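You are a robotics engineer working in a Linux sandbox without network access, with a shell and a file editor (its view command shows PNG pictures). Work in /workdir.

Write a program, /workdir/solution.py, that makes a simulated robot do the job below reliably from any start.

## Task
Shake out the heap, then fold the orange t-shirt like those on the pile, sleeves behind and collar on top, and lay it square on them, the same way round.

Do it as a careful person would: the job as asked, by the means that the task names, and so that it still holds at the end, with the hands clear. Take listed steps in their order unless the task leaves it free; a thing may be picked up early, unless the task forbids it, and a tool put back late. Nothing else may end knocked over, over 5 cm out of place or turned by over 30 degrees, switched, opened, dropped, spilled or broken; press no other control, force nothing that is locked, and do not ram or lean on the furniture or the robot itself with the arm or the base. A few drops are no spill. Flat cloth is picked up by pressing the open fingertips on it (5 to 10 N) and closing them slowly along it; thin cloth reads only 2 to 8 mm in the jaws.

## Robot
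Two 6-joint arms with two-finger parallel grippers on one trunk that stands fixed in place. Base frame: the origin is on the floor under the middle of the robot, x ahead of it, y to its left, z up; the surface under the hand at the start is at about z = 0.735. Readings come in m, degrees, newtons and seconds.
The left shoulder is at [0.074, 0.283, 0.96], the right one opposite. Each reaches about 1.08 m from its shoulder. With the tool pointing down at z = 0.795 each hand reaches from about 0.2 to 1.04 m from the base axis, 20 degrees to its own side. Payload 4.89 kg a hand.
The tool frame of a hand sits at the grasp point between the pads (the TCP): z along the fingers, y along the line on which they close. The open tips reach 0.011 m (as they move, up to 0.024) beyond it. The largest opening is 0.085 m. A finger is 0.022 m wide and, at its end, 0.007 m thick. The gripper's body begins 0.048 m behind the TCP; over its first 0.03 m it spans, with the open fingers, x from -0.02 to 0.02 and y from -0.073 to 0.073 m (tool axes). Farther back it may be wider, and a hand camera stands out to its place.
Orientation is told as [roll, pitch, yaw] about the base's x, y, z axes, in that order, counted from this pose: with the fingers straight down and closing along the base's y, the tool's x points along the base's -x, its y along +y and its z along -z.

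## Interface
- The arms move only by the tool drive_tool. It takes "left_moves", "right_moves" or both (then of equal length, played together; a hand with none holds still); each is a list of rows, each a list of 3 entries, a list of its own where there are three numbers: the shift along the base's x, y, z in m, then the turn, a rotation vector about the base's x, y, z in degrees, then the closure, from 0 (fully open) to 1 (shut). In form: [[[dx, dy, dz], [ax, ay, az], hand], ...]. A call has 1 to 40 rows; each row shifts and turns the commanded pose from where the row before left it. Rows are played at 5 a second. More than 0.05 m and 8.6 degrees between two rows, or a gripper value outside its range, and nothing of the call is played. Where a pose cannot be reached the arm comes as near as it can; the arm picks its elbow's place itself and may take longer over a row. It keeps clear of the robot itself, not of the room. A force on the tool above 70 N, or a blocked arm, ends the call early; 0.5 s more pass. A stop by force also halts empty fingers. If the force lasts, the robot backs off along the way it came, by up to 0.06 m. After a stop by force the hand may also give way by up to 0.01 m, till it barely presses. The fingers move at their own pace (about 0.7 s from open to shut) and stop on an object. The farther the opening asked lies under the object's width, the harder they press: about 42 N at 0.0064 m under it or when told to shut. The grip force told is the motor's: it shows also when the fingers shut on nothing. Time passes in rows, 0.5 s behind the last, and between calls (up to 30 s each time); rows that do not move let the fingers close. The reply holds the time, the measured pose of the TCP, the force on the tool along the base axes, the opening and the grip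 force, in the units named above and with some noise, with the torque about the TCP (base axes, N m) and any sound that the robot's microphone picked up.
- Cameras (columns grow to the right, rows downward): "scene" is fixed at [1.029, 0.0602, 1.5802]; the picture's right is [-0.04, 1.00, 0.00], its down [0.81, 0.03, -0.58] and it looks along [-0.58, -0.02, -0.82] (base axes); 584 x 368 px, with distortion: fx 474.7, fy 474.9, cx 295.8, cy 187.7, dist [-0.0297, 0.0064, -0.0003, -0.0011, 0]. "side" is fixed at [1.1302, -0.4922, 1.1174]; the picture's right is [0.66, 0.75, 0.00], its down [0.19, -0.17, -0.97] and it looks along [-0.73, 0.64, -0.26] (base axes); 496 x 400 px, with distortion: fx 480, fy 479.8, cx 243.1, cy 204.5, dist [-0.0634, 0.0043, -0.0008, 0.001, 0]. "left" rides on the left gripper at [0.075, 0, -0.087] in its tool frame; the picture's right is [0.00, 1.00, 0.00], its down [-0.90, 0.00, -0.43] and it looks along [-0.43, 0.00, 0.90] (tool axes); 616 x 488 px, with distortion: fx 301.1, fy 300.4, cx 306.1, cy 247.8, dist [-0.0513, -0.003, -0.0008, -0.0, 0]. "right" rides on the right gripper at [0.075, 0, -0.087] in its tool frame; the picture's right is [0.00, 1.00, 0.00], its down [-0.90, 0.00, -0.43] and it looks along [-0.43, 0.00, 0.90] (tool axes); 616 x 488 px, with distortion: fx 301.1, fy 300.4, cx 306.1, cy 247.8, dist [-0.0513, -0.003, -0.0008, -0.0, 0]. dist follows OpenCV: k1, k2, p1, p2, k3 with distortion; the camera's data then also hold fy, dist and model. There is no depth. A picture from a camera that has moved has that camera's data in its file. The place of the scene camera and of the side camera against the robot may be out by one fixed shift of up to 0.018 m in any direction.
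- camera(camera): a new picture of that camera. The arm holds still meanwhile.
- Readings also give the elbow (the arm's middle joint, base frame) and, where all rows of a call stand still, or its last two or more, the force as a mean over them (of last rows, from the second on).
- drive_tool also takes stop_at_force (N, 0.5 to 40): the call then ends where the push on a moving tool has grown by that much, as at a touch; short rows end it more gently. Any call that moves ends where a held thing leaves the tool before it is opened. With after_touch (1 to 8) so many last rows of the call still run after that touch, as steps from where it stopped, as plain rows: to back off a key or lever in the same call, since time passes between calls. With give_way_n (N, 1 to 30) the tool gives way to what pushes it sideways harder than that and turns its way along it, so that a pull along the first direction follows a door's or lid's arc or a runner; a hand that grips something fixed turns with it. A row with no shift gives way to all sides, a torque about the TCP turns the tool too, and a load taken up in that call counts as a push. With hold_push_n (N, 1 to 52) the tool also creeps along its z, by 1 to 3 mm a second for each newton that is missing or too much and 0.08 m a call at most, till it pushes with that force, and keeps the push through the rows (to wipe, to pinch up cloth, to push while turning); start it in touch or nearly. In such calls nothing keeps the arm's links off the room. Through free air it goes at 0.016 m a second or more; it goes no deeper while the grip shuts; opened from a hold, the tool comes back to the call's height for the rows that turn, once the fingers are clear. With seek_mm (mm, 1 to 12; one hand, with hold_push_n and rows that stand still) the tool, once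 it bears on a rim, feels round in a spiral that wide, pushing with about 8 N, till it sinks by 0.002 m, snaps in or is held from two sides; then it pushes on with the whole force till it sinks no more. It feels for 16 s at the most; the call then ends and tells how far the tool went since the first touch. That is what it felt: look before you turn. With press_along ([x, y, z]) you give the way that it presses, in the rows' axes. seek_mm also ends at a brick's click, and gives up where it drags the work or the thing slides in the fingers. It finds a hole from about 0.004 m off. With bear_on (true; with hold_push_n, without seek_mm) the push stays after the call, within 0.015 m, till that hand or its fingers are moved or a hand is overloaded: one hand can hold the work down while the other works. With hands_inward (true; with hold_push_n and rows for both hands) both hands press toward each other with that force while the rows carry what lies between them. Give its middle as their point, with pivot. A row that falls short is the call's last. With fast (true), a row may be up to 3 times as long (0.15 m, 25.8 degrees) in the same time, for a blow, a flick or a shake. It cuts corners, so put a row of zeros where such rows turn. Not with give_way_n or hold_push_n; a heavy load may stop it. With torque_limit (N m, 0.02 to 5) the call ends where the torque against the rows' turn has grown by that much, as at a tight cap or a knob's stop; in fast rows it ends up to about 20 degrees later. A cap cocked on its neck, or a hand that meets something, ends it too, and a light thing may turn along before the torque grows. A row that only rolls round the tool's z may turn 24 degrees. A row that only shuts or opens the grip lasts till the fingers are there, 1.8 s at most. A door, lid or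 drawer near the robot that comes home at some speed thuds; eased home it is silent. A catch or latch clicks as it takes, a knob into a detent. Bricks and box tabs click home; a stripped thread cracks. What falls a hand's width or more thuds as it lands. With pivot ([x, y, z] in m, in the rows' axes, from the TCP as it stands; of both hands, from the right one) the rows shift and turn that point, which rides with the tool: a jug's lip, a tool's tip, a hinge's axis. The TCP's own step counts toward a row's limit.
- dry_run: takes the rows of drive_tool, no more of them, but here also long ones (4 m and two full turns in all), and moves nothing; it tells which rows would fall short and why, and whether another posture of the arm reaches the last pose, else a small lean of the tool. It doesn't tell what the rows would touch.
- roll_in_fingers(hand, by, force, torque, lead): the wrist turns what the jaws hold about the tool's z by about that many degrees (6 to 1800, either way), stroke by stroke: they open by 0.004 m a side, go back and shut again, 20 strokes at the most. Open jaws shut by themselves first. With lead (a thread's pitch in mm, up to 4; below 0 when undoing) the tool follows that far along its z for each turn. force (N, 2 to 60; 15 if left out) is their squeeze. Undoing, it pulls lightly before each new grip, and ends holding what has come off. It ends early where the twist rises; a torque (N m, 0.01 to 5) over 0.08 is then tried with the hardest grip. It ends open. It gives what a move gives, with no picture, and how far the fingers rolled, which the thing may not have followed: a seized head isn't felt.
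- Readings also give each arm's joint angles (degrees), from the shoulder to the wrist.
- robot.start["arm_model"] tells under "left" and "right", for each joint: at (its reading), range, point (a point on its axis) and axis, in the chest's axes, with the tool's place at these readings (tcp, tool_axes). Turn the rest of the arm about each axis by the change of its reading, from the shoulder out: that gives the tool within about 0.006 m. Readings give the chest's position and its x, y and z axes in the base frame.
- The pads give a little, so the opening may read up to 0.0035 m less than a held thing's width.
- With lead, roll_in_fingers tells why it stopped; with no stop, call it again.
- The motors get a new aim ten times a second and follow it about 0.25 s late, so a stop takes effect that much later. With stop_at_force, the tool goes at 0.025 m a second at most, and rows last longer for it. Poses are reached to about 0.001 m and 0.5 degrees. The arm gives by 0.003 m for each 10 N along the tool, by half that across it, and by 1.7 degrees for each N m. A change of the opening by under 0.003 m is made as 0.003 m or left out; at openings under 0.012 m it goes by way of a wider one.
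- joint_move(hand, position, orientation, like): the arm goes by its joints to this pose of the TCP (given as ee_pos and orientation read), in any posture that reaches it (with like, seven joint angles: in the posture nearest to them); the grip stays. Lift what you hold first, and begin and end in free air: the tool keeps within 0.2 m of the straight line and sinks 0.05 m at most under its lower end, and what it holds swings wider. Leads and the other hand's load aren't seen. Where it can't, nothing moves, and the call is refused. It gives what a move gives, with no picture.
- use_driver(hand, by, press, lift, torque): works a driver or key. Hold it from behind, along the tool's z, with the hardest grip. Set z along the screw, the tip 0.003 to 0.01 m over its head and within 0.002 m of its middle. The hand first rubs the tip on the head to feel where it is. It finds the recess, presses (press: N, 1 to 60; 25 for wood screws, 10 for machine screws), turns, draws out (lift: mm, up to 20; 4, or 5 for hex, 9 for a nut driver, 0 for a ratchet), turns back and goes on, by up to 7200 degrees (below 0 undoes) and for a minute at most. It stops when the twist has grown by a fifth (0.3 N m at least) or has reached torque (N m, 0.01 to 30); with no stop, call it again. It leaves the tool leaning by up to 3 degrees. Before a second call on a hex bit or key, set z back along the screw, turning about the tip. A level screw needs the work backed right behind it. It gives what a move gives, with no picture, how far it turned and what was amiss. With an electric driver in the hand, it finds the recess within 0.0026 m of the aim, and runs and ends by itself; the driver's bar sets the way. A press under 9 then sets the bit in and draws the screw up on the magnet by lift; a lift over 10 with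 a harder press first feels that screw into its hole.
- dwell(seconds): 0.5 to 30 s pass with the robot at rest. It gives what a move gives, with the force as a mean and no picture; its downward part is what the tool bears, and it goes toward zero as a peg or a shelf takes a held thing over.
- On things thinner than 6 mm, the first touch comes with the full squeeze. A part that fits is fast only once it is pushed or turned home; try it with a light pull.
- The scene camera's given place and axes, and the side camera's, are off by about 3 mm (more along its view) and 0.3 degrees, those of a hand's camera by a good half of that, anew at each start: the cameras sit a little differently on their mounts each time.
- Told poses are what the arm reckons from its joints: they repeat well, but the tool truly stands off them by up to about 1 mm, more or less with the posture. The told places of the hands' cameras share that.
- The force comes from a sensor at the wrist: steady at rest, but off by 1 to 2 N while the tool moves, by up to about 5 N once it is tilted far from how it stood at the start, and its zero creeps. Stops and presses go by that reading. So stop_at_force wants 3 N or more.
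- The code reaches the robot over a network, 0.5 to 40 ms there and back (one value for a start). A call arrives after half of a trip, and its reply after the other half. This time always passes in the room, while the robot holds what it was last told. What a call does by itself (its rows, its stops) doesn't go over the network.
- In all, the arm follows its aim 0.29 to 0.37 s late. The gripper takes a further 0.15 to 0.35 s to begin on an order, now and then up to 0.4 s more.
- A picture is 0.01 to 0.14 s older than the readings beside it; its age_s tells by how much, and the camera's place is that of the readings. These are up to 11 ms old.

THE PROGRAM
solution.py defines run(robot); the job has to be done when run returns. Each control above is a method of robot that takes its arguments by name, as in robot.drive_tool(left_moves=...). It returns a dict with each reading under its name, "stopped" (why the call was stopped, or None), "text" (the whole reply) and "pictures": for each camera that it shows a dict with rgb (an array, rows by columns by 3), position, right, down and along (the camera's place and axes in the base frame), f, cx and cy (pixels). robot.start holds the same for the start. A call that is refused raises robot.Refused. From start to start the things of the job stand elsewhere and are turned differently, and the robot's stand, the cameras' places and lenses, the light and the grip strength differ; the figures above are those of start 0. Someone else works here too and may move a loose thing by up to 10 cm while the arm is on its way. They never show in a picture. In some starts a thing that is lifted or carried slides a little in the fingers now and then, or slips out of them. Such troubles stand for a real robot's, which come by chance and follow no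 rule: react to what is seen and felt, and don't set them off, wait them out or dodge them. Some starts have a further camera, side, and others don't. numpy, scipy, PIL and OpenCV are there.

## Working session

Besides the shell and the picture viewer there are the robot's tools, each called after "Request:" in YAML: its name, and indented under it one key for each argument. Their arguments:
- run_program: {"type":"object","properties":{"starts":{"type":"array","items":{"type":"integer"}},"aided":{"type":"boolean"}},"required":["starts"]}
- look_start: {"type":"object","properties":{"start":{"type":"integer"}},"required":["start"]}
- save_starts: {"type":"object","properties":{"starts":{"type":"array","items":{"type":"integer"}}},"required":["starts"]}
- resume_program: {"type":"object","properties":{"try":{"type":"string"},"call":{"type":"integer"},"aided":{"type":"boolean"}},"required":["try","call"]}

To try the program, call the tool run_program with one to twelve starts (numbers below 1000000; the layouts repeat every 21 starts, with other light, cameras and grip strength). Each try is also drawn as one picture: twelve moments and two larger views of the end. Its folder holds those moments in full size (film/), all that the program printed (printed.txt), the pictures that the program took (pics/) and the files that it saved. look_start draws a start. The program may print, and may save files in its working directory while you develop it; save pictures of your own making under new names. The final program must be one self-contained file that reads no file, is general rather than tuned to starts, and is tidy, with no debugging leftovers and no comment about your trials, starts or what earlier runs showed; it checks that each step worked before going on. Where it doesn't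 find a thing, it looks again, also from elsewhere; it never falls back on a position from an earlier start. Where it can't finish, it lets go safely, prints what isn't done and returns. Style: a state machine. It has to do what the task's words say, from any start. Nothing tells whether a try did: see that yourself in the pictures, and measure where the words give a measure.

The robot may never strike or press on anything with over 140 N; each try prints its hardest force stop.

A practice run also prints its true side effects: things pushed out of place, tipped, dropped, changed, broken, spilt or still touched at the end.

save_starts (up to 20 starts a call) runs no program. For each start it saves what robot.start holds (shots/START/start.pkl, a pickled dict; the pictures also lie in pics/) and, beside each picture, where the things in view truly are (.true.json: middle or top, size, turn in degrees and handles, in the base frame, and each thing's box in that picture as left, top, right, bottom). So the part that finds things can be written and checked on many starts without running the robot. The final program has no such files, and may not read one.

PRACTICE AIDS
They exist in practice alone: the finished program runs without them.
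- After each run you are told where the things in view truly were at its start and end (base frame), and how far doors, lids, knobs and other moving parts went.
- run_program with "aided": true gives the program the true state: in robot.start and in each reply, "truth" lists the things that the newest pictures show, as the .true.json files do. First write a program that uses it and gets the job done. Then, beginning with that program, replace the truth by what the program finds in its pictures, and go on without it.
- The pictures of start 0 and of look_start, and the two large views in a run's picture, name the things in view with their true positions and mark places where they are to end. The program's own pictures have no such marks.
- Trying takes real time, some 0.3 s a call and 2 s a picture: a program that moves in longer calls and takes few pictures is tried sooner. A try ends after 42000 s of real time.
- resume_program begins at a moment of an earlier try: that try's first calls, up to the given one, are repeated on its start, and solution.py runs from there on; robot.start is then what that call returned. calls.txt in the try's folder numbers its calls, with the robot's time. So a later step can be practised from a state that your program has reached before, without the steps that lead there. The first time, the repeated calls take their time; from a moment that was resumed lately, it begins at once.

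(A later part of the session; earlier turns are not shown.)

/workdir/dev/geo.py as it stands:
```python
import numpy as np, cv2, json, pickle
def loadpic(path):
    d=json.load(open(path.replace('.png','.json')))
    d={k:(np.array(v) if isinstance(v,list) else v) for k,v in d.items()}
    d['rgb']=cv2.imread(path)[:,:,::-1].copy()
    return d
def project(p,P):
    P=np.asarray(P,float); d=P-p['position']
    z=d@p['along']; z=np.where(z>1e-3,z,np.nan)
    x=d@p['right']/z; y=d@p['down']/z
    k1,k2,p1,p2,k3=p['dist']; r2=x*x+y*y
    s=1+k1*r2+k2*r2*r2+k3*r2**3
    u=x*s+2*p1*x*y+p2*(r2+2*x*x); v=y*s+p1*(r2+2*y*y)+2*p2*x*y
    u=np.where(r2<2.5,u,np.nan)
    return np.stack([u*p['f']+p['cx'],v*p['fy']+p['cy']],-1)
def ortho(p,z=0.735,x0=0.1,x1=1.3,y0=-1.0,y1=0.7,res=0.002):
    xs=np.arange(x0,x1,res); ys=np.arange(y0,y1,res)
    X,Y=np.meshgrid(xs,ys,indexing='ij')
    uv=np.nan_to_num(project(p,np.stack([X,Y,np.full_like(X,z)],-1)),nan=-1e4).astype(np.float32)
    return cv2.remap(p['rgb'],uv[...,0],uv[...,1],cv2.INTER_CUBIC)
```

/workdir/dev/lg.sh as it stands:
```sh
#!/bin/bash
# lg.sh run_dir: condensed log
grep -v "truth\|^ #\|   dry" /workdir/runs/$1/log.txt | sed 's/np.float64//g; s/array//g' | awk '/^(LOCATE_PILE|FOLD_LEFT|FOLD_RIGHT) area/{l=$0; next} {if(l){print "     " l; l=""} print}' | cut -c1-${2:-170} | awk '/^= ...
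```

Request:
run_program:
  starts: [1015,2044,3,4,9,13,14,15,16,18,19,5004]
  aided: true

```text
start 1015: the program ran to its end; ended at 203 s after 162 calls; force stops 0; side effects: none; picture: runs/023_start1015/film.png
truly, at the start (base frame, m): orange t-shirt middle [0.791, -0.29, 0.767], its own corners (two of the hem, then the upper outer ends) [[0.798, -0.211, 0.736], [0.795, -0.284, 0.736], [0.686, -0.325, 0.736], [0.875, -0.248, 0.736]], the middle of its top edge [0.756, -0.37, 0.74], 21% lying open; folded blue t-shirt middle [0.591, -0.693, 0.766], turned -104.0 degrees; folded grey t-shirt middle [0.59, -0.701, 0.745], turned -105.0 degrees
truly, at the end (base frame, m): orange t-shirt middle [0.57, -0.692, 0.793], its own corners (two of the hem, then the upper outer ends) [[0.652, -0.68, 0.779], [0.622, -0.763, 0.78], [0.616, -0.713, 0.802], [0.613, -0.691, 0.791]], the middle of its top edge [0.68, -0.745, 0.778], 28% lying open; folded blue t-shirt middle [0.591, -0.693, 0.766], turned -105.0 degrees
The shirt lies folded on the pile.

start 2044: the program ran to its end; ended at 189 s after 157 calls; force stops 0; side effects: none; picture: runs/023_start2044/film.png
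truly, at the start (base frame, m): orange t-shirt middle [0.791, -0.29, 0.767], its own corners (two of the hem, then the upper outer ends) [[0.798, -0.211, 0.736], [0.795, -0.284, 0.736], [0.686, -0.325, 0.736], [0.875, -0.247, 0.736]], the middle of its top edge [0.756, -0.37, 0.74], 21% lying open; folded blue t-shirt middle [0.591, -0.693, 0.766], turned -104.0 degrees; folded grey t-shirt middle [0.59, -0.701, 0.745], turned -105.0 degrees
truly, at the end (base frame, m): orange t-shirt middle [0.578, -0.693, 0.795], its own corners (two of the hem, then the upper outer ends) [[0.674, -0.672, 0.79], [0.616, -0.78, 0.781], [0.639, -0.688, 0.786], [0.63, -0.734, 0.778]], the middle of its top edge [0.691, -0.72, 0.778], 28% lying open
The shirt lies folded on the pile.

start 3: the program ran to its end; ended at 128 s after 107 calls; force stops 0; side effects: none; picture: runs/023_start3/film.png
truly, at the start (base frame, m): orange t-shirt middle [0.664, 0.061, 0.767], its own corners (two of the hem, then the upper outer ends) [[0.64, 0.137, 0.736], [0.666, 0.069, 0.736], [0.58, -0.011, 0.736], [0.725, 0.133, 0.736]], the middle of its top edge [0.662, -0.026, 0.74], 21% lying open; folded blue t-shirt middle [0.452, -0.362, 0.766], turned -85.0 degrees; folded grey t-shirt middle [0.457, -0.364, 0.745], turned -86.0 degrees
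truly, at the end (base frame, m): orange t-shirt middle [0.436, -0.367, 0.793], its own corners (two of the hem, then the upper outer ends) [[0.509, -0.315, 0.781], [0.521, -0.405, 0.778], [0.465, -0.345, 0.781], [0.485, -0.376, 0.797]], the middle of its top edge [0.549, -0.369, 0.778], 26% lying open; folded blue t-shirt middle [0.452, -0.362, 0.766], turned -85.0 degrees; folded grey t-shirt middle [0.457, -0.364, 0.745], turned -86.0 degrees
The shirt lies folded on the pile.

start 4: the program ran to its end; ended at 129 s after 111 calls; force stops 0; side effects: none; picture: runs/023_start4/film.png
truly, at the start (base frame, m): orange t-shirt middle [0.582, -0.082, 0.767], its own corners (two of the hem, then the upper outer ends) [[0.605, -0.006, 0.736], [0.587, -0.077, 0.736], [0.472, -0.095, 0.736], [0.673, -0.057, 0.736]], the middle of its top edge [0.532, -0.153, 0.74], 21% lying open; folded blue t-shirt middle [0.433, -0.364, 0.766], turned -73.0 degrees; folded grey t-shirt middle [0.437, -0.366, 0.745], turned -74.0 degrees
truly, at the end (base frame, m): orange t-shirt middle [0.417, -0.378, 0.795], its own corners (two of the hem, then the upper outer ends) [[0.469, -0.326, 0.778], [0.507, -0.383, 0.783], [0.454, -0.35, 0.785], [0.446, -0.333, 0.786]], the middle of its top edge [0.531, -0.353, 0.778], 27% lying open; folded blue t-shirt middle [0.433, -0.364, 0.766], turned -73.0 degrees; folded grey t-shirt middle [0.437, -0.366, 0.745], turned -74.0 degrees
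The shirt lies folded on the pile.

start 9: the program ran to its end; ended at 126 s after 109 calls; force stops 0; side effects: none; picture: runs/023_start9/film.png
truly, at the start (base frame, m): orange t-shirt middle [0.747, 0.008, 0.767], its own corners (two of the hem, then the upper outer ends) [[0.775, 0.083, 0.736], [0.753, 0.013, 0.736], [0.637, 0.003, 0.736], [0.84, 0.027, 0.736]], the middle of its top edge [0.693, -0.059, 0.74], 20% lying open; folded blue t-shirt middle [0.527, -0.263, 0.766], turned -101.0 degrees; folded grey t-shirt middle [0.527, -0.274, 0.745], turned -102.0 degrees
truly, at the end (base frame, m): orange t-shirt middle [0.511, -0.267, 0.793], its own corners (two of the hem, then the upper outer ends) [[0.599, -0.238, 0.78], [0.571, -0.314, 0.78], [0.556, -0.28, 0.8], [0.547, -0.251, 0.782]], the middle of its top edge [0.625, -0.289, 0.778], 27% lying open; folded blue t-shirt middle [0.527, -0.263, 0.766], turned -101.0 degrees; folded grey t-shirt middle [0.527, -0.274, 0.745], turned -102.0 degrees
The shirt lies folded on the pile.

start 13: the program ran to its end; ended at 129 s after 112 calls; force stops 0; side effects: none; picture: runs/023_start13/film.png
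truly, at the start (base frame, m): orange t-shirt middle [0.535, -0.016, 0.767], its own corners (two of the hem, then the upper outer ends) [[0.551, 0.061, 0.736], [0.54, -0.011, 0.736], [0.427, -0.039, 0.736], [0.624, 0.017, 0.736]], the middle of its top edge [0.492, -0.092, 0.74], 21% lying open; folded blue t-shirt middle [0.418, -0.387, 0.766], turned -66.0 degrees; folded grey t-shirt middle [0.421, -0.393, 0.745], turned -67.0 degrees
truly, at the end (base frame, m): orange t-shirt middle [0.398, -0.4, 0.792], its own corners (two of the hem, then the upper outer ends) [[0.453, -0.313, 0.78], [0.486, -0.41, 0.779], [0.454, -0.406, 0.801], [0.427, -0.375, 0.794]], the middle of its top edge [0.518, -0.362, 0.778], 29% lying open; folded blue t-shirt middle [0.418, -0.387, 0.766], turned -66.0 degrees; folded grey t-shirt middle [0.421, -0.393, 0.745], turned -67.0 degrees
The shirt lies folded on the pile.

start 14: the program ran to its end; ended at 125 s after 109 calls; force stops 0; side effects: none; picture: runs/023_start14/film.png
truly, at the start (base frame, m): orange t-shirt middle [0.587, 0.037, 0.767], its own corners (two of the hem, then the upper outer ends) [[0.593, 0.116, 0.736], [0.591, 0.043, 0.736], [0.482, 0.001, 0.736], [0.671, 0.08, 0.736]], the middle of its top edge [0.553, -0.043, 0.74], 21% lying open; folded blue t-shirt middle [0.411, -0.433, 0.766], turned -122.0 degrees; folded grey t-shirt middle [0.407, -0.433, 0.745], turned -124.0 degrees
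truly, at the end (base frame, m): orange t-shirt middle [0.399, -0.424, 0.791], its own corners (two of the hem, then the upper outer ends) [[0.486, -0.433, 0.787], [0.43, -0.5, 0.78], [0.455, -0.42, 0.785], [0.437, -0.477, 0.789]], the middle of its top edge [0.503, -0.483, 0.778], 28% lying open; folded blue t-shirt middle [0.411, -0.433, 0.766], turned -122.0 degrees; folded grey t-shirt middle [0.407, -0.433, 0.745], turned -124.0 degrees
The shirt lies folded on the pile.

start 15: the program ran to its end; ended at 135 s after 108 calls; force stops 0; side effects: none; picture: runs/023_start15/film.png
truly, at the start (base frame, m): orange t-shirt middle [0.67, -0.108, 0.767], its own corners (two of the hem, then the upper outer ends) [[0.655, -0.03, 0.736], [0.672, -0.101, 0.736], [0.578, -0.169, 0.736], [0.739, -0.044, 0.736]], the middle of its top edge [0.658, -0.194, 0.74], 21% lying open; folded blue t-shirt middle [0.509, -0.371, 0.766], turned -101.0 degrees; folded grey t-shirt middle [0.508, -0.382, 0.745], turned -103.0 degrees
truly, at the end (base frame, m): orange t-shirt middle [0.494, -0.368, 0.794], its own corners (two of the hem, then the upper outer ends) [[0.577, -0.344, 0.778], [0.549, -0.422, 0.78], [0.544, -0.437, 0.808], [0.522, -0.386, 0.782]], the middle of its top edge [0.61, -0.385, 0.779], 27% lying open; folded blue t-shirt middle [0.508, -0.371, 0.766], turned -101.0 degrees; folded grey t-shirt middle [0.508, -0.382, 0.745], turned -103.0 degrees
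The shirt lies folded on the pile.

start 16: the program ran to its end; ended at 472 s after 389 calls; force stops 0; side effects: none; picture: runs/023_start16/film.png
truly, at the start (base frame, m): orange t-shirt middle [0.632, 0.066, 0.767], its own corners (two of the hem, then the upper outer ends) [[0.637, 0.145, 0.736], [0.636, 0.072, 0.736], [0.528, 0.029, 0.736], [0.715, 0.111, 0.736]], the middle of its top edge [0.599, -0.015, 0.74], 21% lying open; folded blue t-shirt middle [0.383, -0.368, 0.766], turned -57.0 degrees; folded grey t-shirt middle [0.386, -0.375, 0.745], turned -58.0 degrees
truly, at the end (base frame, m): orange t-shirt middle [0.543, 0.03, 0.74], its own corners (two of the hem, then the upper outer ends) [[0.378, -0.101, 0.744], [0.381, 0.179, 0.743], [0.689, 0.161, 0.742], [0.634, -0.111, 0.736]], the middle of its top edge [0.731, 0.028, 0.737], 82% lying open; folded blue t-shirt middle [0.383, -0.368, 0.766], turned -57.0 degrees; folded grey t-shirt middle [0.386, -0.375, 0.745], turned -58.0 degrees
STACK: a move ended early (out of reach)
RECOVER: a move ended early (out of reach)
SPREAD has been tried too often.
Not done: the shirt does not lie neatly folded on the pile.

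start 18: the program ran to its end; ended at 126 s after 108 calls; force stops 0; side effects: none; picture: runs/023_start18/film.png
truly, at the start (base frame, m): orange t-shirt middle [0.599, 0.032, 0.767], its own corners (two of the hem, then the upper outer ends) [[0.594, 0.111, 0.736], [0.603, 0.039, 0.736], [0.501, -0.018, 0.736], [0.676, 0.088, 0.736]], the middle of its top edge [0.578, -0.052, 0.74], 21% lying open; folded blue t-shirt middle [0.488, -0.445, 0.766], turned -81.0 degrees; folded grey t-shirt middle [0.492, -0.443, 0.745], turned -83.0 degrees
truly, at the end (base frame, m): orange t-shirt middle [0.469, -0.445, 0.794], its own corners (two of the hem, then the upper outer ends) [[0.55, -0.383, 0.78], [0.555, -0.506, 0.778], [0.515, -0.472, 0.79], [0.524, -0.454, 0.79]], the middle of its top edge [0.58, -0.42, 0.778], 28% lying open; folded blue t-shirt middle [0.488, -0.445, 0.766], turned -81.0 degrees; folded grey t-shirt middle [0.492, -0.443, 0.745], turned -83.0 degrees
The shirt lies folded on the pile.

start 19: the program ran to its end; ended at 134 s after 110 calls; force stops 0; side effects: none; picture: runs/023_start19/film.png
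truly, at the start (base frame, m): orange t-shirt middle [0.674, -0.043, 0.767], its own corners (two of the hem, then the upper outer ends) [[0.693, 0.035, 0.736], [0.679, -0.037, 0.736], [0.565, -0.061, 0.736], [0.764, -0.012, 0.736]], the middle of its top edge [0.628, -0.116, 0.74], 20% lying open; folded blue t-shirt middle [0.451, -0.432, 0.766], turned -83.0 degrees; folded grey t-shirt middle [0.455, -0.431, 0.745], turned -84.0 degrees
truly, at the end (base frame, m): orange t-shirt middle [0.428, -0.436, 0.791], its own corners (two of the hem, then the upper outer ends) [[0.497, -0.39, 0.786], [0.482, -0.467, 0.786], [0.458, -0.453, 0.79], [0.461, -0.412, 0.788]], the middle of its top edge [0.555, -0.415, 0.778], 29% lying open; folded blue t-shirt middle [0.451, -0.432, 0.766], turned -83.0 degrees; folded grey t-shirt middle [0.455, -0.431, 0.745], turned -84.0 degrees
The shirt lies folded on the pile.

start 5004: the program ran to its end; ended at 126 s after 113 calls; force stops 0; side effects: none; picture: runs/023_start5004/film.png
truly, at the start (base frame, m): orange t-shirt middle [0.52, 0.031, 0.767], its own corners (two of the hem, then the upper outer ends) [[0.523, 0.11, 0.736], [0.524, 0.037, 0.736], [0.417, -0.008, 0.736], [0.602, 0.078, 0.736]], the middle of its top edge [0.489, -0.05, 0.74], 21% lying open; folded blue t-shirt middle [0.371, -0.345, 0.766], turned -74.0 degrees; folded grey t-shirt middle [0.375, -0.345, 0.745], turned -75.0 degrees
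truly, at the end (base frame, m): orange t-shirt middle [0.348, -0.357, 0.794], its own corners (two of the hem, then the upper outer ends) [[0.426, -0.295, 0.78], [0.437, -0.385, 0.78], [0.405, -0.375, 0.806], [0.396, -0.346, 0.797]], the middle of its top edge [0.458, -0.324, 0.778], 26% lying open; folded blue t-shirt middle [0.371, -0.345, 0.766], turned -74.0 degrees; folded grey t-shirt middle [0.375, -0.345, 0.745], turned -75.0 degrees
STACK: a move ended early (stopped in row 4 (left hand): the arm was blocked (hand on the other arm); the commanded pose is now the measured one)
The shirt lies folded on the pile.
```

```bash
cd /workdir && for s in 1015 2044 3 4 9 13 14 15 18 19 5004; do echo "--- $s"; dev/lg.sh 023_start$s 220 | grep -E "packet|returned|follow|!!|STACK"; grep truth runs/023_start$s/log.txt | tail -1 | cut -c1-30; done; echo; dev/lg.sh 023_start16 200; S=300 python3 dev/fin.py 023_start{1015,2044,3,4,9,13,14,15,18,19,5004}
```

```text
--- 1015
STACK FETCH_PILE pile [ 0.582 -0.376] 18.0751 0.001
STACK option (0, (12, 12)) 0
follow [(([0.004, 0.005]), (-0.9), (0.003)), (([0.004, 0.002]), (-0.2), (0.0012))]
PAT INSPECT RETURN_PILE returned [ 0. -0.] -0.86 0.001
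packet [-0.127  0.11  -0.102  0.092] [0.238 0.194] fill 0.8411 misfit 0.013 out 0.0074 [ 0.534 -0.691] None
   truth {'top_z': 0.822, 'own
--- 2044
STACK FETCH_PILE pile [ 0.578 -0.393] 17.4801 0.0014
STACK option (0, (12, 12)) 0
follow [(([0.009, 0.003]), (-0.8), (0.0043)), (([ 0.006, -0.002]), (-0.2), (0.0013))]
PAT INSPECT RETURN_PILE returned [0. 0.] -0.7954 0.001
packet [-0.119  0.114 -0.101  0.103] [0.233 0.204] fill 0.8366 misfit 0.0152 out 0.0094 [ 0.534 -0.669] None
   truth {'top_z': 0.825, 'own
--- 3
STACK option (0, (12, 12)) 0
follow [(([ 0.001, -0.001]), (-0.4), (0.0011)), (([ 0.004, -0.002]), (-0.0), (0.0013))]
packet [-0.119  0.109 -0.092  0.094] [0.228 0.186] fill 0.8317 misfit 0.0056 out 0.0163 [ 0.397 -0.372] None
   truth {'top_z': 0.819, 'own
--- 4
STACK option (0, (12, 12)) 0
follow [(([0.003, 0.   ]), (-0.1), (0.0011)), (([ 0.004, -0.   ]), (0.3), (0.0015))]
packet [-0.122  0.107 -0.1    0.084] [0.229 0.184] fill 0.8779 misfit 0.0104 out 0.0053 [ 0.379 -0.392] None
   truth {'top_z': 0.823, 'own
--- 9
STACK option (0, (12, 12)) 0
follow [(([0.001, 0.005]), (-0.1), (0.001)), (([0.006, 0.002]), (0.1), (0.0012))]
packet [-0.117  0.112 -0.1    0.089] [0.229 0.19 ] fill 0.8638 misfit 0.0059 out 0.0085 [ 0.476 -0.26 ] None
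   truth {'top_z': 0.819, 'own
--- 13
STACK option (-8, (12, 12)) 0
follow [(([0.002, 0.001]), (-0.2), (0.0011)), (([ 0.003, -0.001]), (-0.2), (0.0012))]
packet [-0.125  0.112 -0.096  0.097] [0.237 0.193] fill 0.8534 misfit 0.0104 out 0.009 [ 0.366 -0.416] None
   truth {'top_z': 0.819, 'own
--- 14
STACK option (0, (12, 12)) 0
follow [(([ 0.01 , -0.005]), (-1.4), (0.0042)), (([0.001, 0.004]), (-0.3), (0.0018))]
packet [-0.12   0.116 -0.091  0.092] [0.236 0.183] fill 0.8791 misfit 0.0073 out 0.0057 [ 0.376 -0.407] None
   truth {'top_z': 0.817, 'own
--- 15
STACK option (0, (12, 12)) 0
follow [(([0.002, 0.   ]), (-1.1), (0.0029)), (([ 0.002, -0.001]), (-0.1), (0.0017))]
packet [-0.119  0.116 -0.094  0.098] [0.236 0.191] fill 0.8441 misfit 0.0066 out 0.009 [ 0.454 -0.357] None
   truth {'top_z': 0.822, 'own
--- 18
STACK option (0, (12, 12)) 0
follow [(([0.012, 0.004]), (-1.7), (0.0043)), (([0.003, 0.002]), (0.2), (0.0011))]
packet [-0.119  0.11  -0.097  0.104] [0.228 0.201] fill 0.8179 misfit 0.0121 out 0.0106 [ 0.428 -0.451] None
   truth {'top_z': 0.824, 'own
--- 19
STACK option (0, (12, 12)) 0
follow [(([0.   , 0.005]), (-0.7), (0.0033)), (([0.008, 0.   ]), (-0.1), (0.0013))]
packet [-0.13   0.116 -0.092  0.093] [0.245 0.185] fill 0.8835 misfit 0.0164 out 0.0058 [ 0.395 -0.429] None
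   truth {'top_z': 0.82, 'own_
--- 5004
STACK option (0, (12, 12)) 0
follow [(([-0.   ,  0.002]), (0.0), (0.0013)), (([0.006, 0.002]), (-0.0), (0.0015))]
!! a move ended early (stopped in row 4 (left hand): the arm was blocked (hand on the other arm); the commanded pose is now the measured one)
packet [-0.122  0.103 -0.095  0.09 ] [0.224 0.185] fill 0.8465 misfit 0.0118 out 0.0105 [ 0.311 -0.366] None
   truth {'top_z': 0.824, 'own

SURVEY edges 0.184 0.53 -0.6595 lane 0.34 0.033 pile [ 0.382 -0.368] 33.4081
INSPECT      FOLD_RIGHT area 0.0294 error 0.0145 [0.649 0.239] 46.0676 print None [-0.258 -0.021 -0.195 -0.018]
SHAKE_OUT option (0, 0) 0
span 0.4892
INSPECT      FOLD_RIGHT area 0.103 error 0.0135 [0.876 0.042] 3.3888 print None [-0.437 -0.124 -0.247  0.246]
SPREAD option False 0
INSPECT      FOLD_RIGHT area 0.1401 error 0.0042 [0.779 0.03 ] 0.0302 print [0.609 0.04 ] [-0.438  0.002 -0.235  0.193]
FOLD_RIGHT option (35, 'right') 0
INSPECT      FOLD_LEFT area 0.1025 error 0.005 [0.775 0.005] 2.4813 print [ 0.608 -0.008] [-0.44   0.003 -0.087  0.206]
FOLD_LEFT option (35, 'left') 0
INSPECT      LOCATE_PILE area 0.0694 error 0.0039 [0.773 0.011] 0.6476 print [0.608 0.01 ] [-0.438  0.004 -0.082  0.084]
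LOCATE_PILE pile [ 0.381 -0.367] 33.5824 0.0011
STACK option (0, (28, 8)) 0
follow [(([0.003, 0.002]), (-0.1), (0.0012)), (([ 0.005, -0.002]), (-0.2), (0.0012))]
!! a move ended early (out of reach)
RECOVER !! a move ended early (out of reach)
RECOVER INSPECT      FOLD_RIGHT area 0.0462 error 0.049 [0.399 0.332] 100.8538 print [0.451 0.121] [-0.442 -0.142 -0.178  0.045]
SHAKE_OUT option (0, 0) 0
span 0.3226
INSPECT      FOLD_RIGHT area 0.0581 error 0.0213 [0.489 0.061] 176.068 print None [-0.269  0.005 -0.202  0.178]
SHAKE_OUT option (0, 0) 0
span 0.4196
INSPECT      FOLD_RIGHT area 0.081 error 0.0201 [ 0.741 -0.18 ] -74.2652 print None [-0.451 -0.007 -0.164  0.114]
SHAKE_OUT option (0, 0) 0
span 0.4149
INSPECT      FOLD_RIGHT area 0.0774 error 0.0184 [0.523 0.014] -163.6605 print None [-0.28  -0.011 -0.197  0.253]
SHAKE_OUT option (0, 0) 0
span 0.3126
INSPECT      FOLD_RIGHT area 0.0927 error 0.0185 [ 0.417 -0.012] -175.2744 print [0.588 0.017] [-0.372 -0.007 -0.171  0.169]
SPREAD SHAKE_OUT option (0, 0) 0
span 0.2496
INSPECT      FOLD_RIGHT area 0.1181 error 0.0142 [ 0.745 -0.044] -23.9474 print [0.608 0.007] [-0.441  0.003 -0.213  0.199]
SHAKE_OUT option (0, 0) 0
span 0.2869
INSPECT      FOLD_RIGHT area 0.1026 error 0.0115 [0.296 0.022] -179.2906 print None [-0.437 -0.075 -0.164  0.168]
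SPREAD SHAKE_OUT option (0, 0) 0
span 0.3058
INSPECT      FOLD_RIGHT area 0.1146 error 0.0143 [ 0.544 -0.173] -96.1141 print None [-0.395 -0.005 -0.199  0.19 ]
SPREAD option False 0
INSPECT      FOLD_RIGHT area 0.1198 error 0.0123 [0.737 0.005] -4.9617 print None [-0.408 -0.003 -0.189  0.197]
SPREAD option False 0
INSPECT      FOLD_RIGHT area 0.1209 error 0.0127 [0.741 0.002] -5.3438 print None [-0.414 -0.003 -0.182  0.197]
SPREAD option False 0
INSPECT      FOLD_RIGHT area 0.1209 error 0.0127 [ 0.743 -0.001] -5.6063 print None [-0.413 -0.002 -0.182  0.194]
SPREAD option False 0
INSPECT      FOLD_RIGHT area 0.1225 error 0.0121 [0.774 0.022] -1.4457 print None [-0.436 -0.033 -0.19   0.182]
SPREAD option False 0
INSPECT      FOLD_RIGHT area 0.1223 error 0.0121 [0.777 0.025] -1.1428 print None [-0.436 -0.033 -0.19   0.182]
SPREAD option False 0
INSPECT      FOLD_RIGHT area 0.1225 error 0.0122 [0.776 0.027] -0.9835 print None [-0.436 -0.033 -0.192  0.18 ]
SPREAD option False 0
INSPECT      FOLD_RIGHT area 0.1224 error 0.0123 [0.752 0.006] -4.9477 print None [-0.42  -0.006 -0.183  0.196]
SPREAD 
```

View /workdir/dev/o.png

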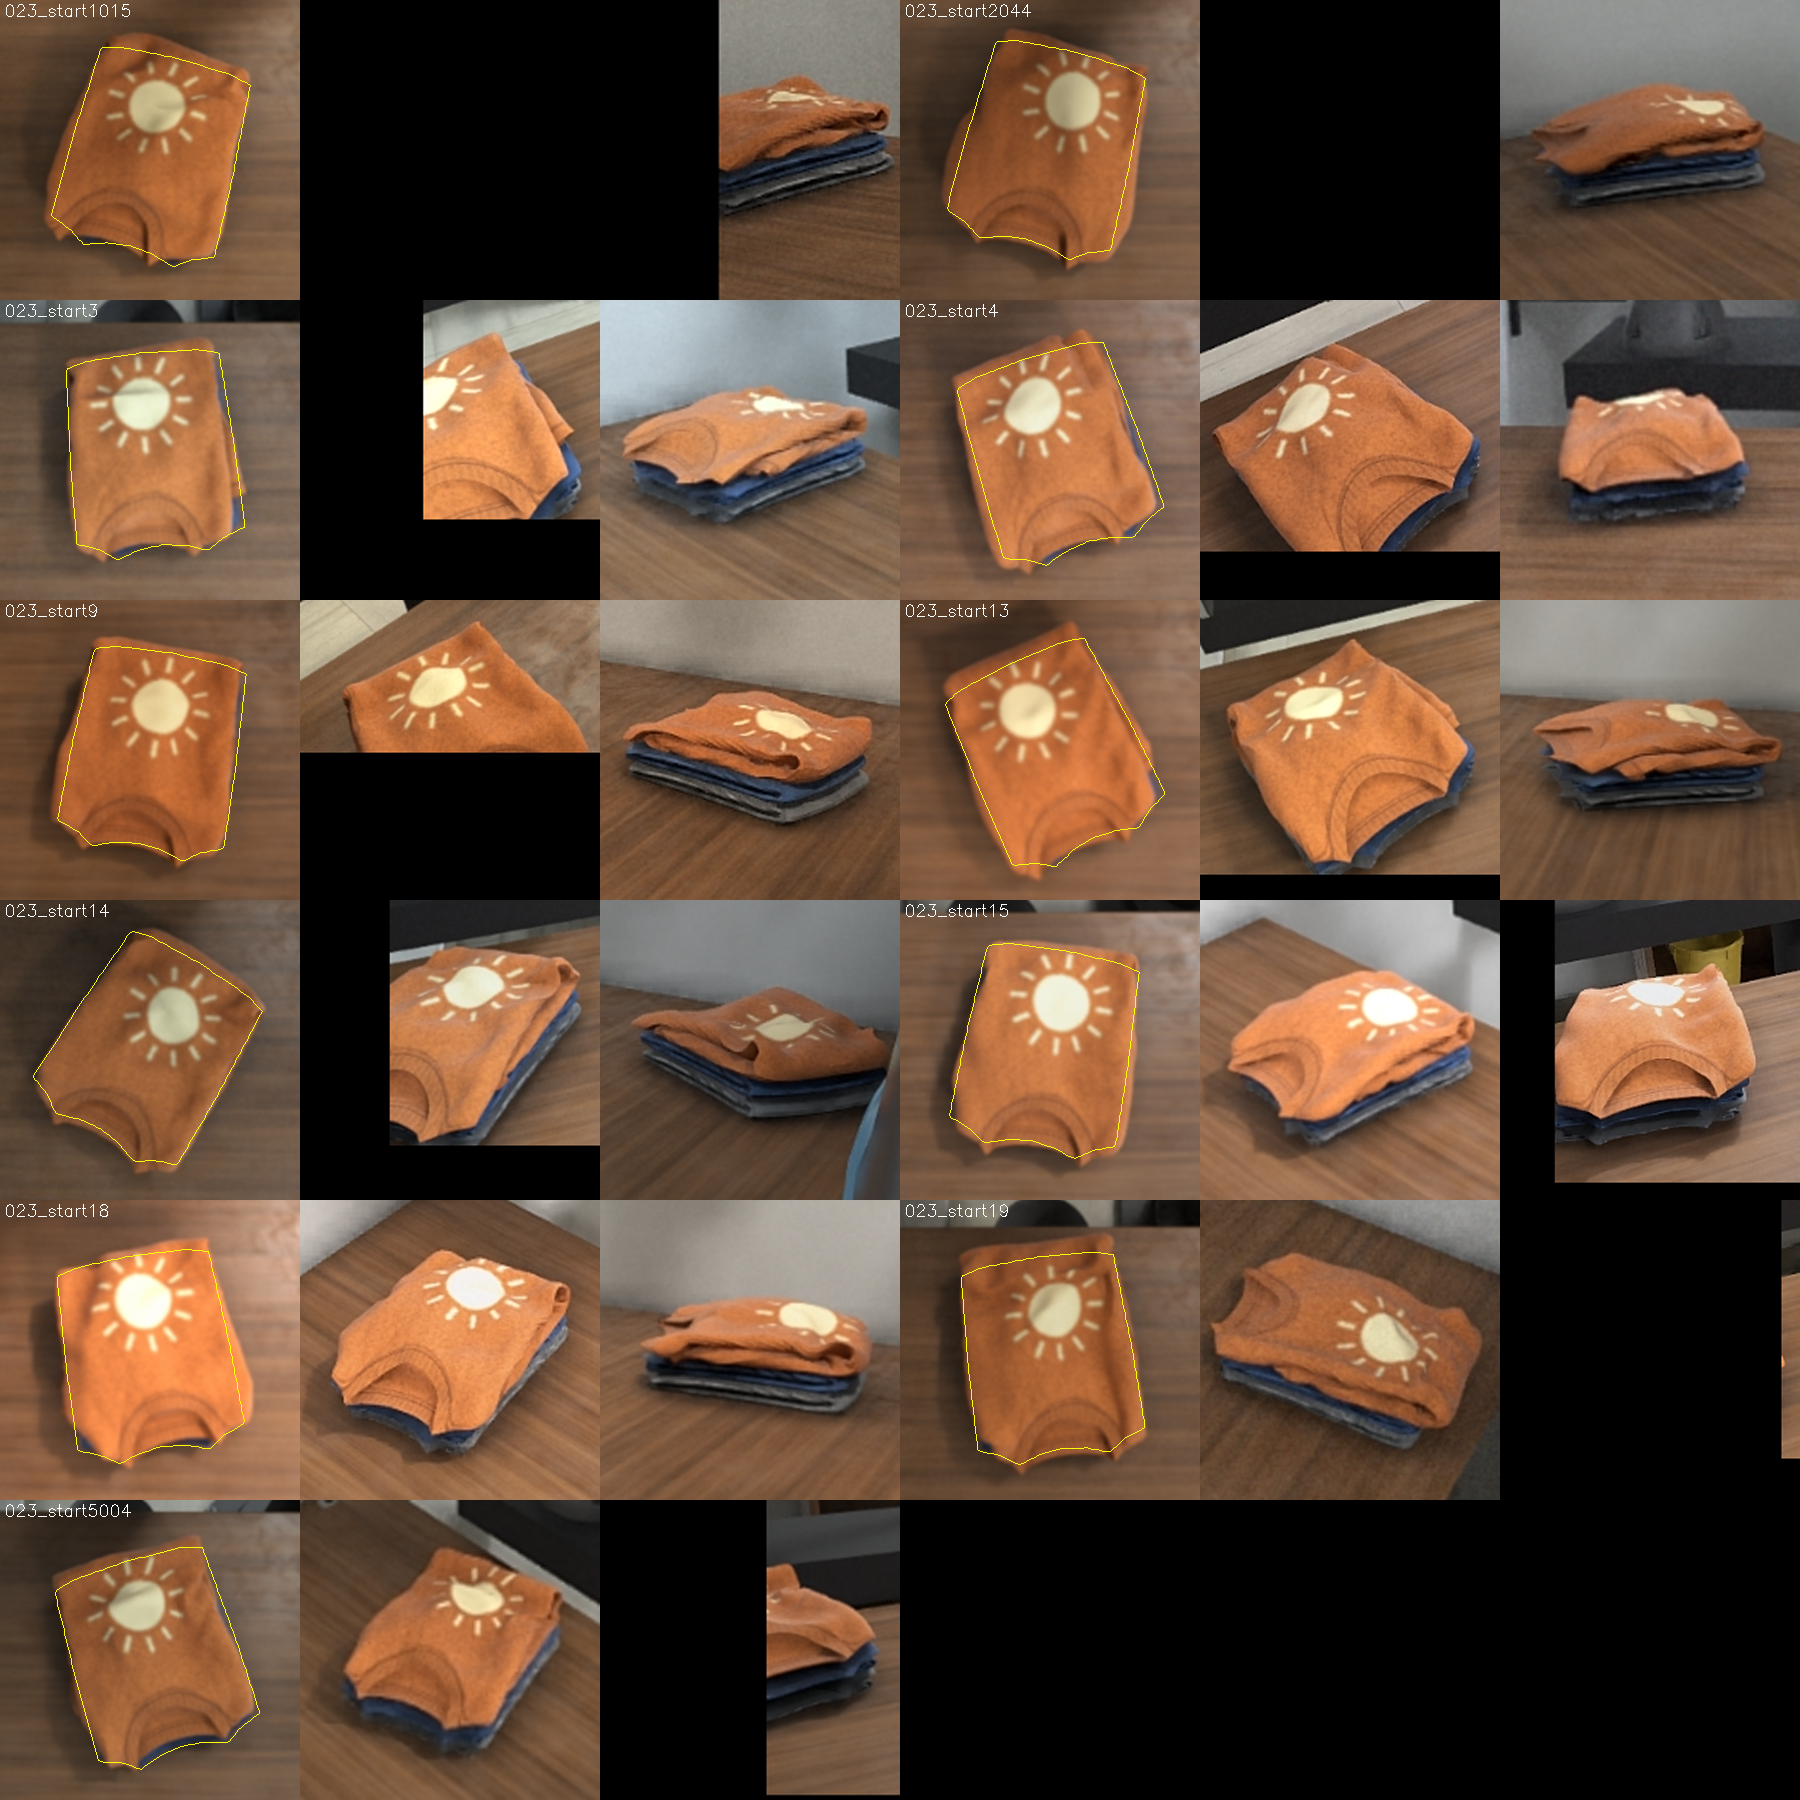

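```bash
cd /workdir && awk '/== STACK/{p=1} /== SHAKE_OUT/{if(p)exit} p' runs/023_start16/log.txt | grep -v truth | cut -c1-420; echo ------; awk '/== STACK/{p=1} p' runs/023_start5004/log.txt | grep -v truth | cut -c1-420
```

```text
== STACK
   dry left hand would fall short: row 10, 11 (row 10: the arm would meet the other arm; short by 0.037 m and 0.0 degrees; another posture of the arm reaches the last pose) | right hand would fall short: row 10, 11 (row 10: the arm would meet the other arm; short by 0.
   dry left hand would fall short: row 11 (row 11: the arm would meet the other arm; short by 0.026 m and 0.0 degrees; another posture of the arm reaches the last pose) | right hand would fall short: row 11 (row 11: the arm would meet the other arm; short by 0.026 m an
   dry left hand would fall short: row 10, 11 (row 10: the arm would meet the other arm; short by 0.04 m and 0.0 degrees; another posture of the arm reaches the last pose) | right hand would fall short: row 10, 11 (row 10: the arm would meet the other arm; short by 0.0
   dry left hand would fall short: row 11, 12 (row 11: the arm would meet the other arm; short by 0.04 m and 0.0 degrees; another posture of the arm reaches the last pose) | right hand would fall short: row 11, 12 (row 11: the arm would meet the other arm; short by 0.0
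option (0, (28, 8)) 0
 #82 t=98.2 r7 l[0.553 0.099 0.821][  0 -28 -89] Fz0.4 o60.5 g0 r[ 0.554 -0.053  0.825][ 0 -8 91] Fz0.3 o60.5 g0 
 #85 t=99.7 r18 l[0.554 0.066 0.76 ][  0 -28 -89] Fz3.3 o60.5 g0 r[ 0.555 -0.045  0.759][ 0 -8 91] Fz8.1 o60.8 g2 
 #86 t=100.5 r19 l[0.554 0.067 0.76 ][  0 -28 -89] Fz6.6 o60.8 g1 r[ 0.555 -0.045  0.759][ 0 -8 91] Fz8.3 o60.8 g2 
 #87 t=107.0 r258 l[0.555 0.067 0.765][  0 -28 -89] Fz5.3 o6.8 g18 r[ 0.555 -0.044  0.765][ 0 -8 91] Fz7.2 o7.2 g19 
 #90 t=109.1 r64 l[0.554 0.075 1.047][  0 -26 -89] Fz-1.2 o6.8 g17 r[ 0.555 -0.048  1.049][ 0 -6 91] Fz-0.7 o7.2 g19 
 #93 t=112.5 r121 l[ 0.441 -0.248  1.034][  0 -26 -56] Fz-0.1 o6.8 g16 r[ 0.509 -0.35   1.036][  0  -6 123] Fz0.1 o6.8 g18 
follow [(array([0.003, 0.002]), np.float64(-0.1), np.float64(0.0012)), (array([ 0.005, -0.002]), np.float64(-0.2), np.float64(0.0012))]
 #98 t=115.7 r120 l[ 0.292 -0.347  0.857][  0 -26 -56] Fz0.5 o6.8 g16 r[ 0.356 -0.452  0.852][  0  -6 123] Fz0.6 o6.8 g18  left hand out of reach, approached as far as the arm can: row 12 (row 12: the arm would meet the other arm; short by 0.009 m and 0.0 degrees)
!! a move ended early (out of reach)
== RECOVER
 #101 t=117.3 r59 r[ 0.356 -0.452  0.851][  0  -6 124] Fz0.5 o40.0 g0 
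 #102 t=121.7 r123 r[ 0.519 -0.38   1.079][0 0 0] Fz-0.2 o85.1 g0 
 #103 t=124.0 r44 l[ 0.34  -0.303  1.137][  0   0 -89] Fz-0.7 o6.5 g16  left hand out of reach, approached as far as the arm can: row 8 (row 8: the arm would meet the other arm; short by 0.017 m and 0.0 degrees)
!! a move ended early (out of reach)
== RECOVER
 #106 t=125.9 r28 r[ 0.519 -0.38   1.079][0 0 0] Fz-0.2 o40.0 g0 
 #107 t=127.7 r27 r[ 0.519 -0.38   1.079][0 0 0] Fz0.1 o84.8 g0 
 #108 t=134.1 r99 l[0.419 0.153 0.789][  0   0 -90] Fz0.0 o6.5 g15 
 #111 t=136.0 r24 l[0.419 0.153 0.839][  0   0 -90] Fz-0.6 o24.5 g0 
== INSPECT
 #113 t=139.2 r4 l[0.627 0.033 1.242][0 6 0] Fz-1.0 o84.8 g0 r[ 0.52  -0.38   1.079][0 0 0] Fz0.4 o84.8 g0 
LOCATE_PILE area 0.0462 error 0.0364 [0.273 0.22 ] 146.5641 print [0.451 0.121] [-0.449 -0.122 -0.141  0.1  ]
FOLD_LEFT area 0.0462 error 0.0625 [ 0.402 -0.093] -109.8428 print [0.451 0.121] [-0.322 -0.073 -0.104  0.195]
FOLD_RIGHT area 0.0462 error 0.049 [0.399 0.332] 100.8538 print [0.451 0.121] [-0.442 -0.142 -0.178  0.045]
------
== STACK
option (0, (12, 12)) 0
 #78 t=96.2 r8 l[0.56  0.083 0.826][  0 -12 -89] Fz-0.4 o60.4 g0 r[ 0.56  -0.055  0.825][  0 -12  91] Fz-0.1 o60.4 g0 
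 #81 t=97.7 r22 l[0.561 0.069 0.759][  0 -12 -89] Fz5.3 o60.8 g1 r[ 0.56  -0.041  0.759][  0 -12  91] Fz6.4 o60.8 g2 
 #82 t=104.3 r259 l[0.561 0.069 0.765][  0 -12 -89] Fz5.3 o6.8 g27 r[ 0.56  -0.04   0.765][  0 -12  91] Fz7.1 o7.2 g17 
 #85 t=106.3 r62 l[0.561 0.073 1.049][  0 -10 -88] Fz-1.4 o6.8 g26 r[ 0.56  -0.045  1.049][  0 -10  91] Fz-0.9 o7.2 g17 
 #88 t=109.7 r112 l[ 0.464 -0.257  1.036][  0 -10 -73] Fz-0.9 o6.5 g26 r[ 0.495 -0.37   1.036][  0 -10 106] Fz-0.4 o7.2 g16 
follow [(array([-0.   ,  0.002]), np.float64(0.0), np.float64(0.0013)), (array([0.006, 0.002]), np.float64(-0.0), np.float64(0.0015))]
 #93 t=113.1 r126 l[ 0.275 -0.314  0.831][  0 -10 -73] Fz-1.1 o6.5 g25 r[ 0.307 -0.426  0.831][  4 -10 106] Fz0.5 o7.2 g17 
 #96 t=114.6 r44 l[ 0.276 -0.314  0.83 ][  0 -10 -73] Fz-1.5 o34.4 g0 r[ 0.307 -0.426  0.831][  4 -10 106] Fz1.0 o35.2 g0 stopped in row 4 (left hand): the arm was blocked (hand on the other arm); the commanded pose is now the measured one left hand out of reach, approached as far as the arm can: row 3 (row 3: the arm would meet the other arm; short by 0.019 m and 0.0 degrees) the right upper arm leant on something, 
!! a move ended early (stopped in row 4 (left hand): the arm was blocked (hand on the other arm); the commanded pose is now the measured one)
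== RECOVER
== INSPECT
   dry left hand would fall short: row 1, 2 (row 1: the arm would meet the other arm; short by 0.069 m and 0.0 degrees; another posture of the arm reaches the last pose)
   dry left hand would fall short: row 1 (row 1: the arm would meet the other arm; short by 0.067 m and 10.0 degrees; another posture of the arm reaches the last pose)
   dry left hand would fall short: row 1, 2 (row 1: the arm would meet the other arm; short by 0.069 m and 0.0 degrees; another posture of the arm reaches the last pose)
   dry left hand would fall short: row 1, 2 (row 1: the arm would meet the other arm; short by 0.069 m and 0.0 degrees; another posture of the arm reaches the last pose)
   dry left hand would fall short: row 1 (row 1: the arm would meet the other arm; short by 0.067 m and 10.0 degrees; another posture of the arm reaches the last pose)
   dry left hand would fall short: row 1, 2 (row 1: the arm would meet the other arm; short by 0.069 m and 10.0 degrees; another posture of the arm reaches the last pose)
   dry left hand would fall short: row 1, 2 (row 1: the arm would meet the other arm; short by 0.069 m and 0.0 degrees; another posture of the arm reaches the last pose)
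 #105 t=122.6 r101 l[0.52  0.379 1.08 ][0 0 0] Fz-0.5 o85.1 g0 r[ 0.462 -0.348  1.234][ 0 12  0] Fz0.2 o85.1 g0  the right upper arm leant on something, up to 5 N
== CHECK
 #108 t=124.2 r2 l[0.52  0.379 1.08 ][0 0 0] Fz0.0 o85.1 g0 r[ 0.455 -0.348  1.135][ 0 12  0] Fz0.3 o85.1 g0 
at [ 0.369 -0.348] 16.7828
packet [-0.122  0.103 -0.095  0.09 ] [0.224 0.185] fill 0.8465 misfit 0.0118 out 0.0105 [ 0.311 -0.366] None
== FINISH
 #111 t=125.5 r3 l[0.52  0.379 1.08 ][0 0 0] Fz-0.8 o85.1 g0 r[ 0.52  -0.38   1.079][0 0 0] Fz-0.4 o85.1 g0 
```

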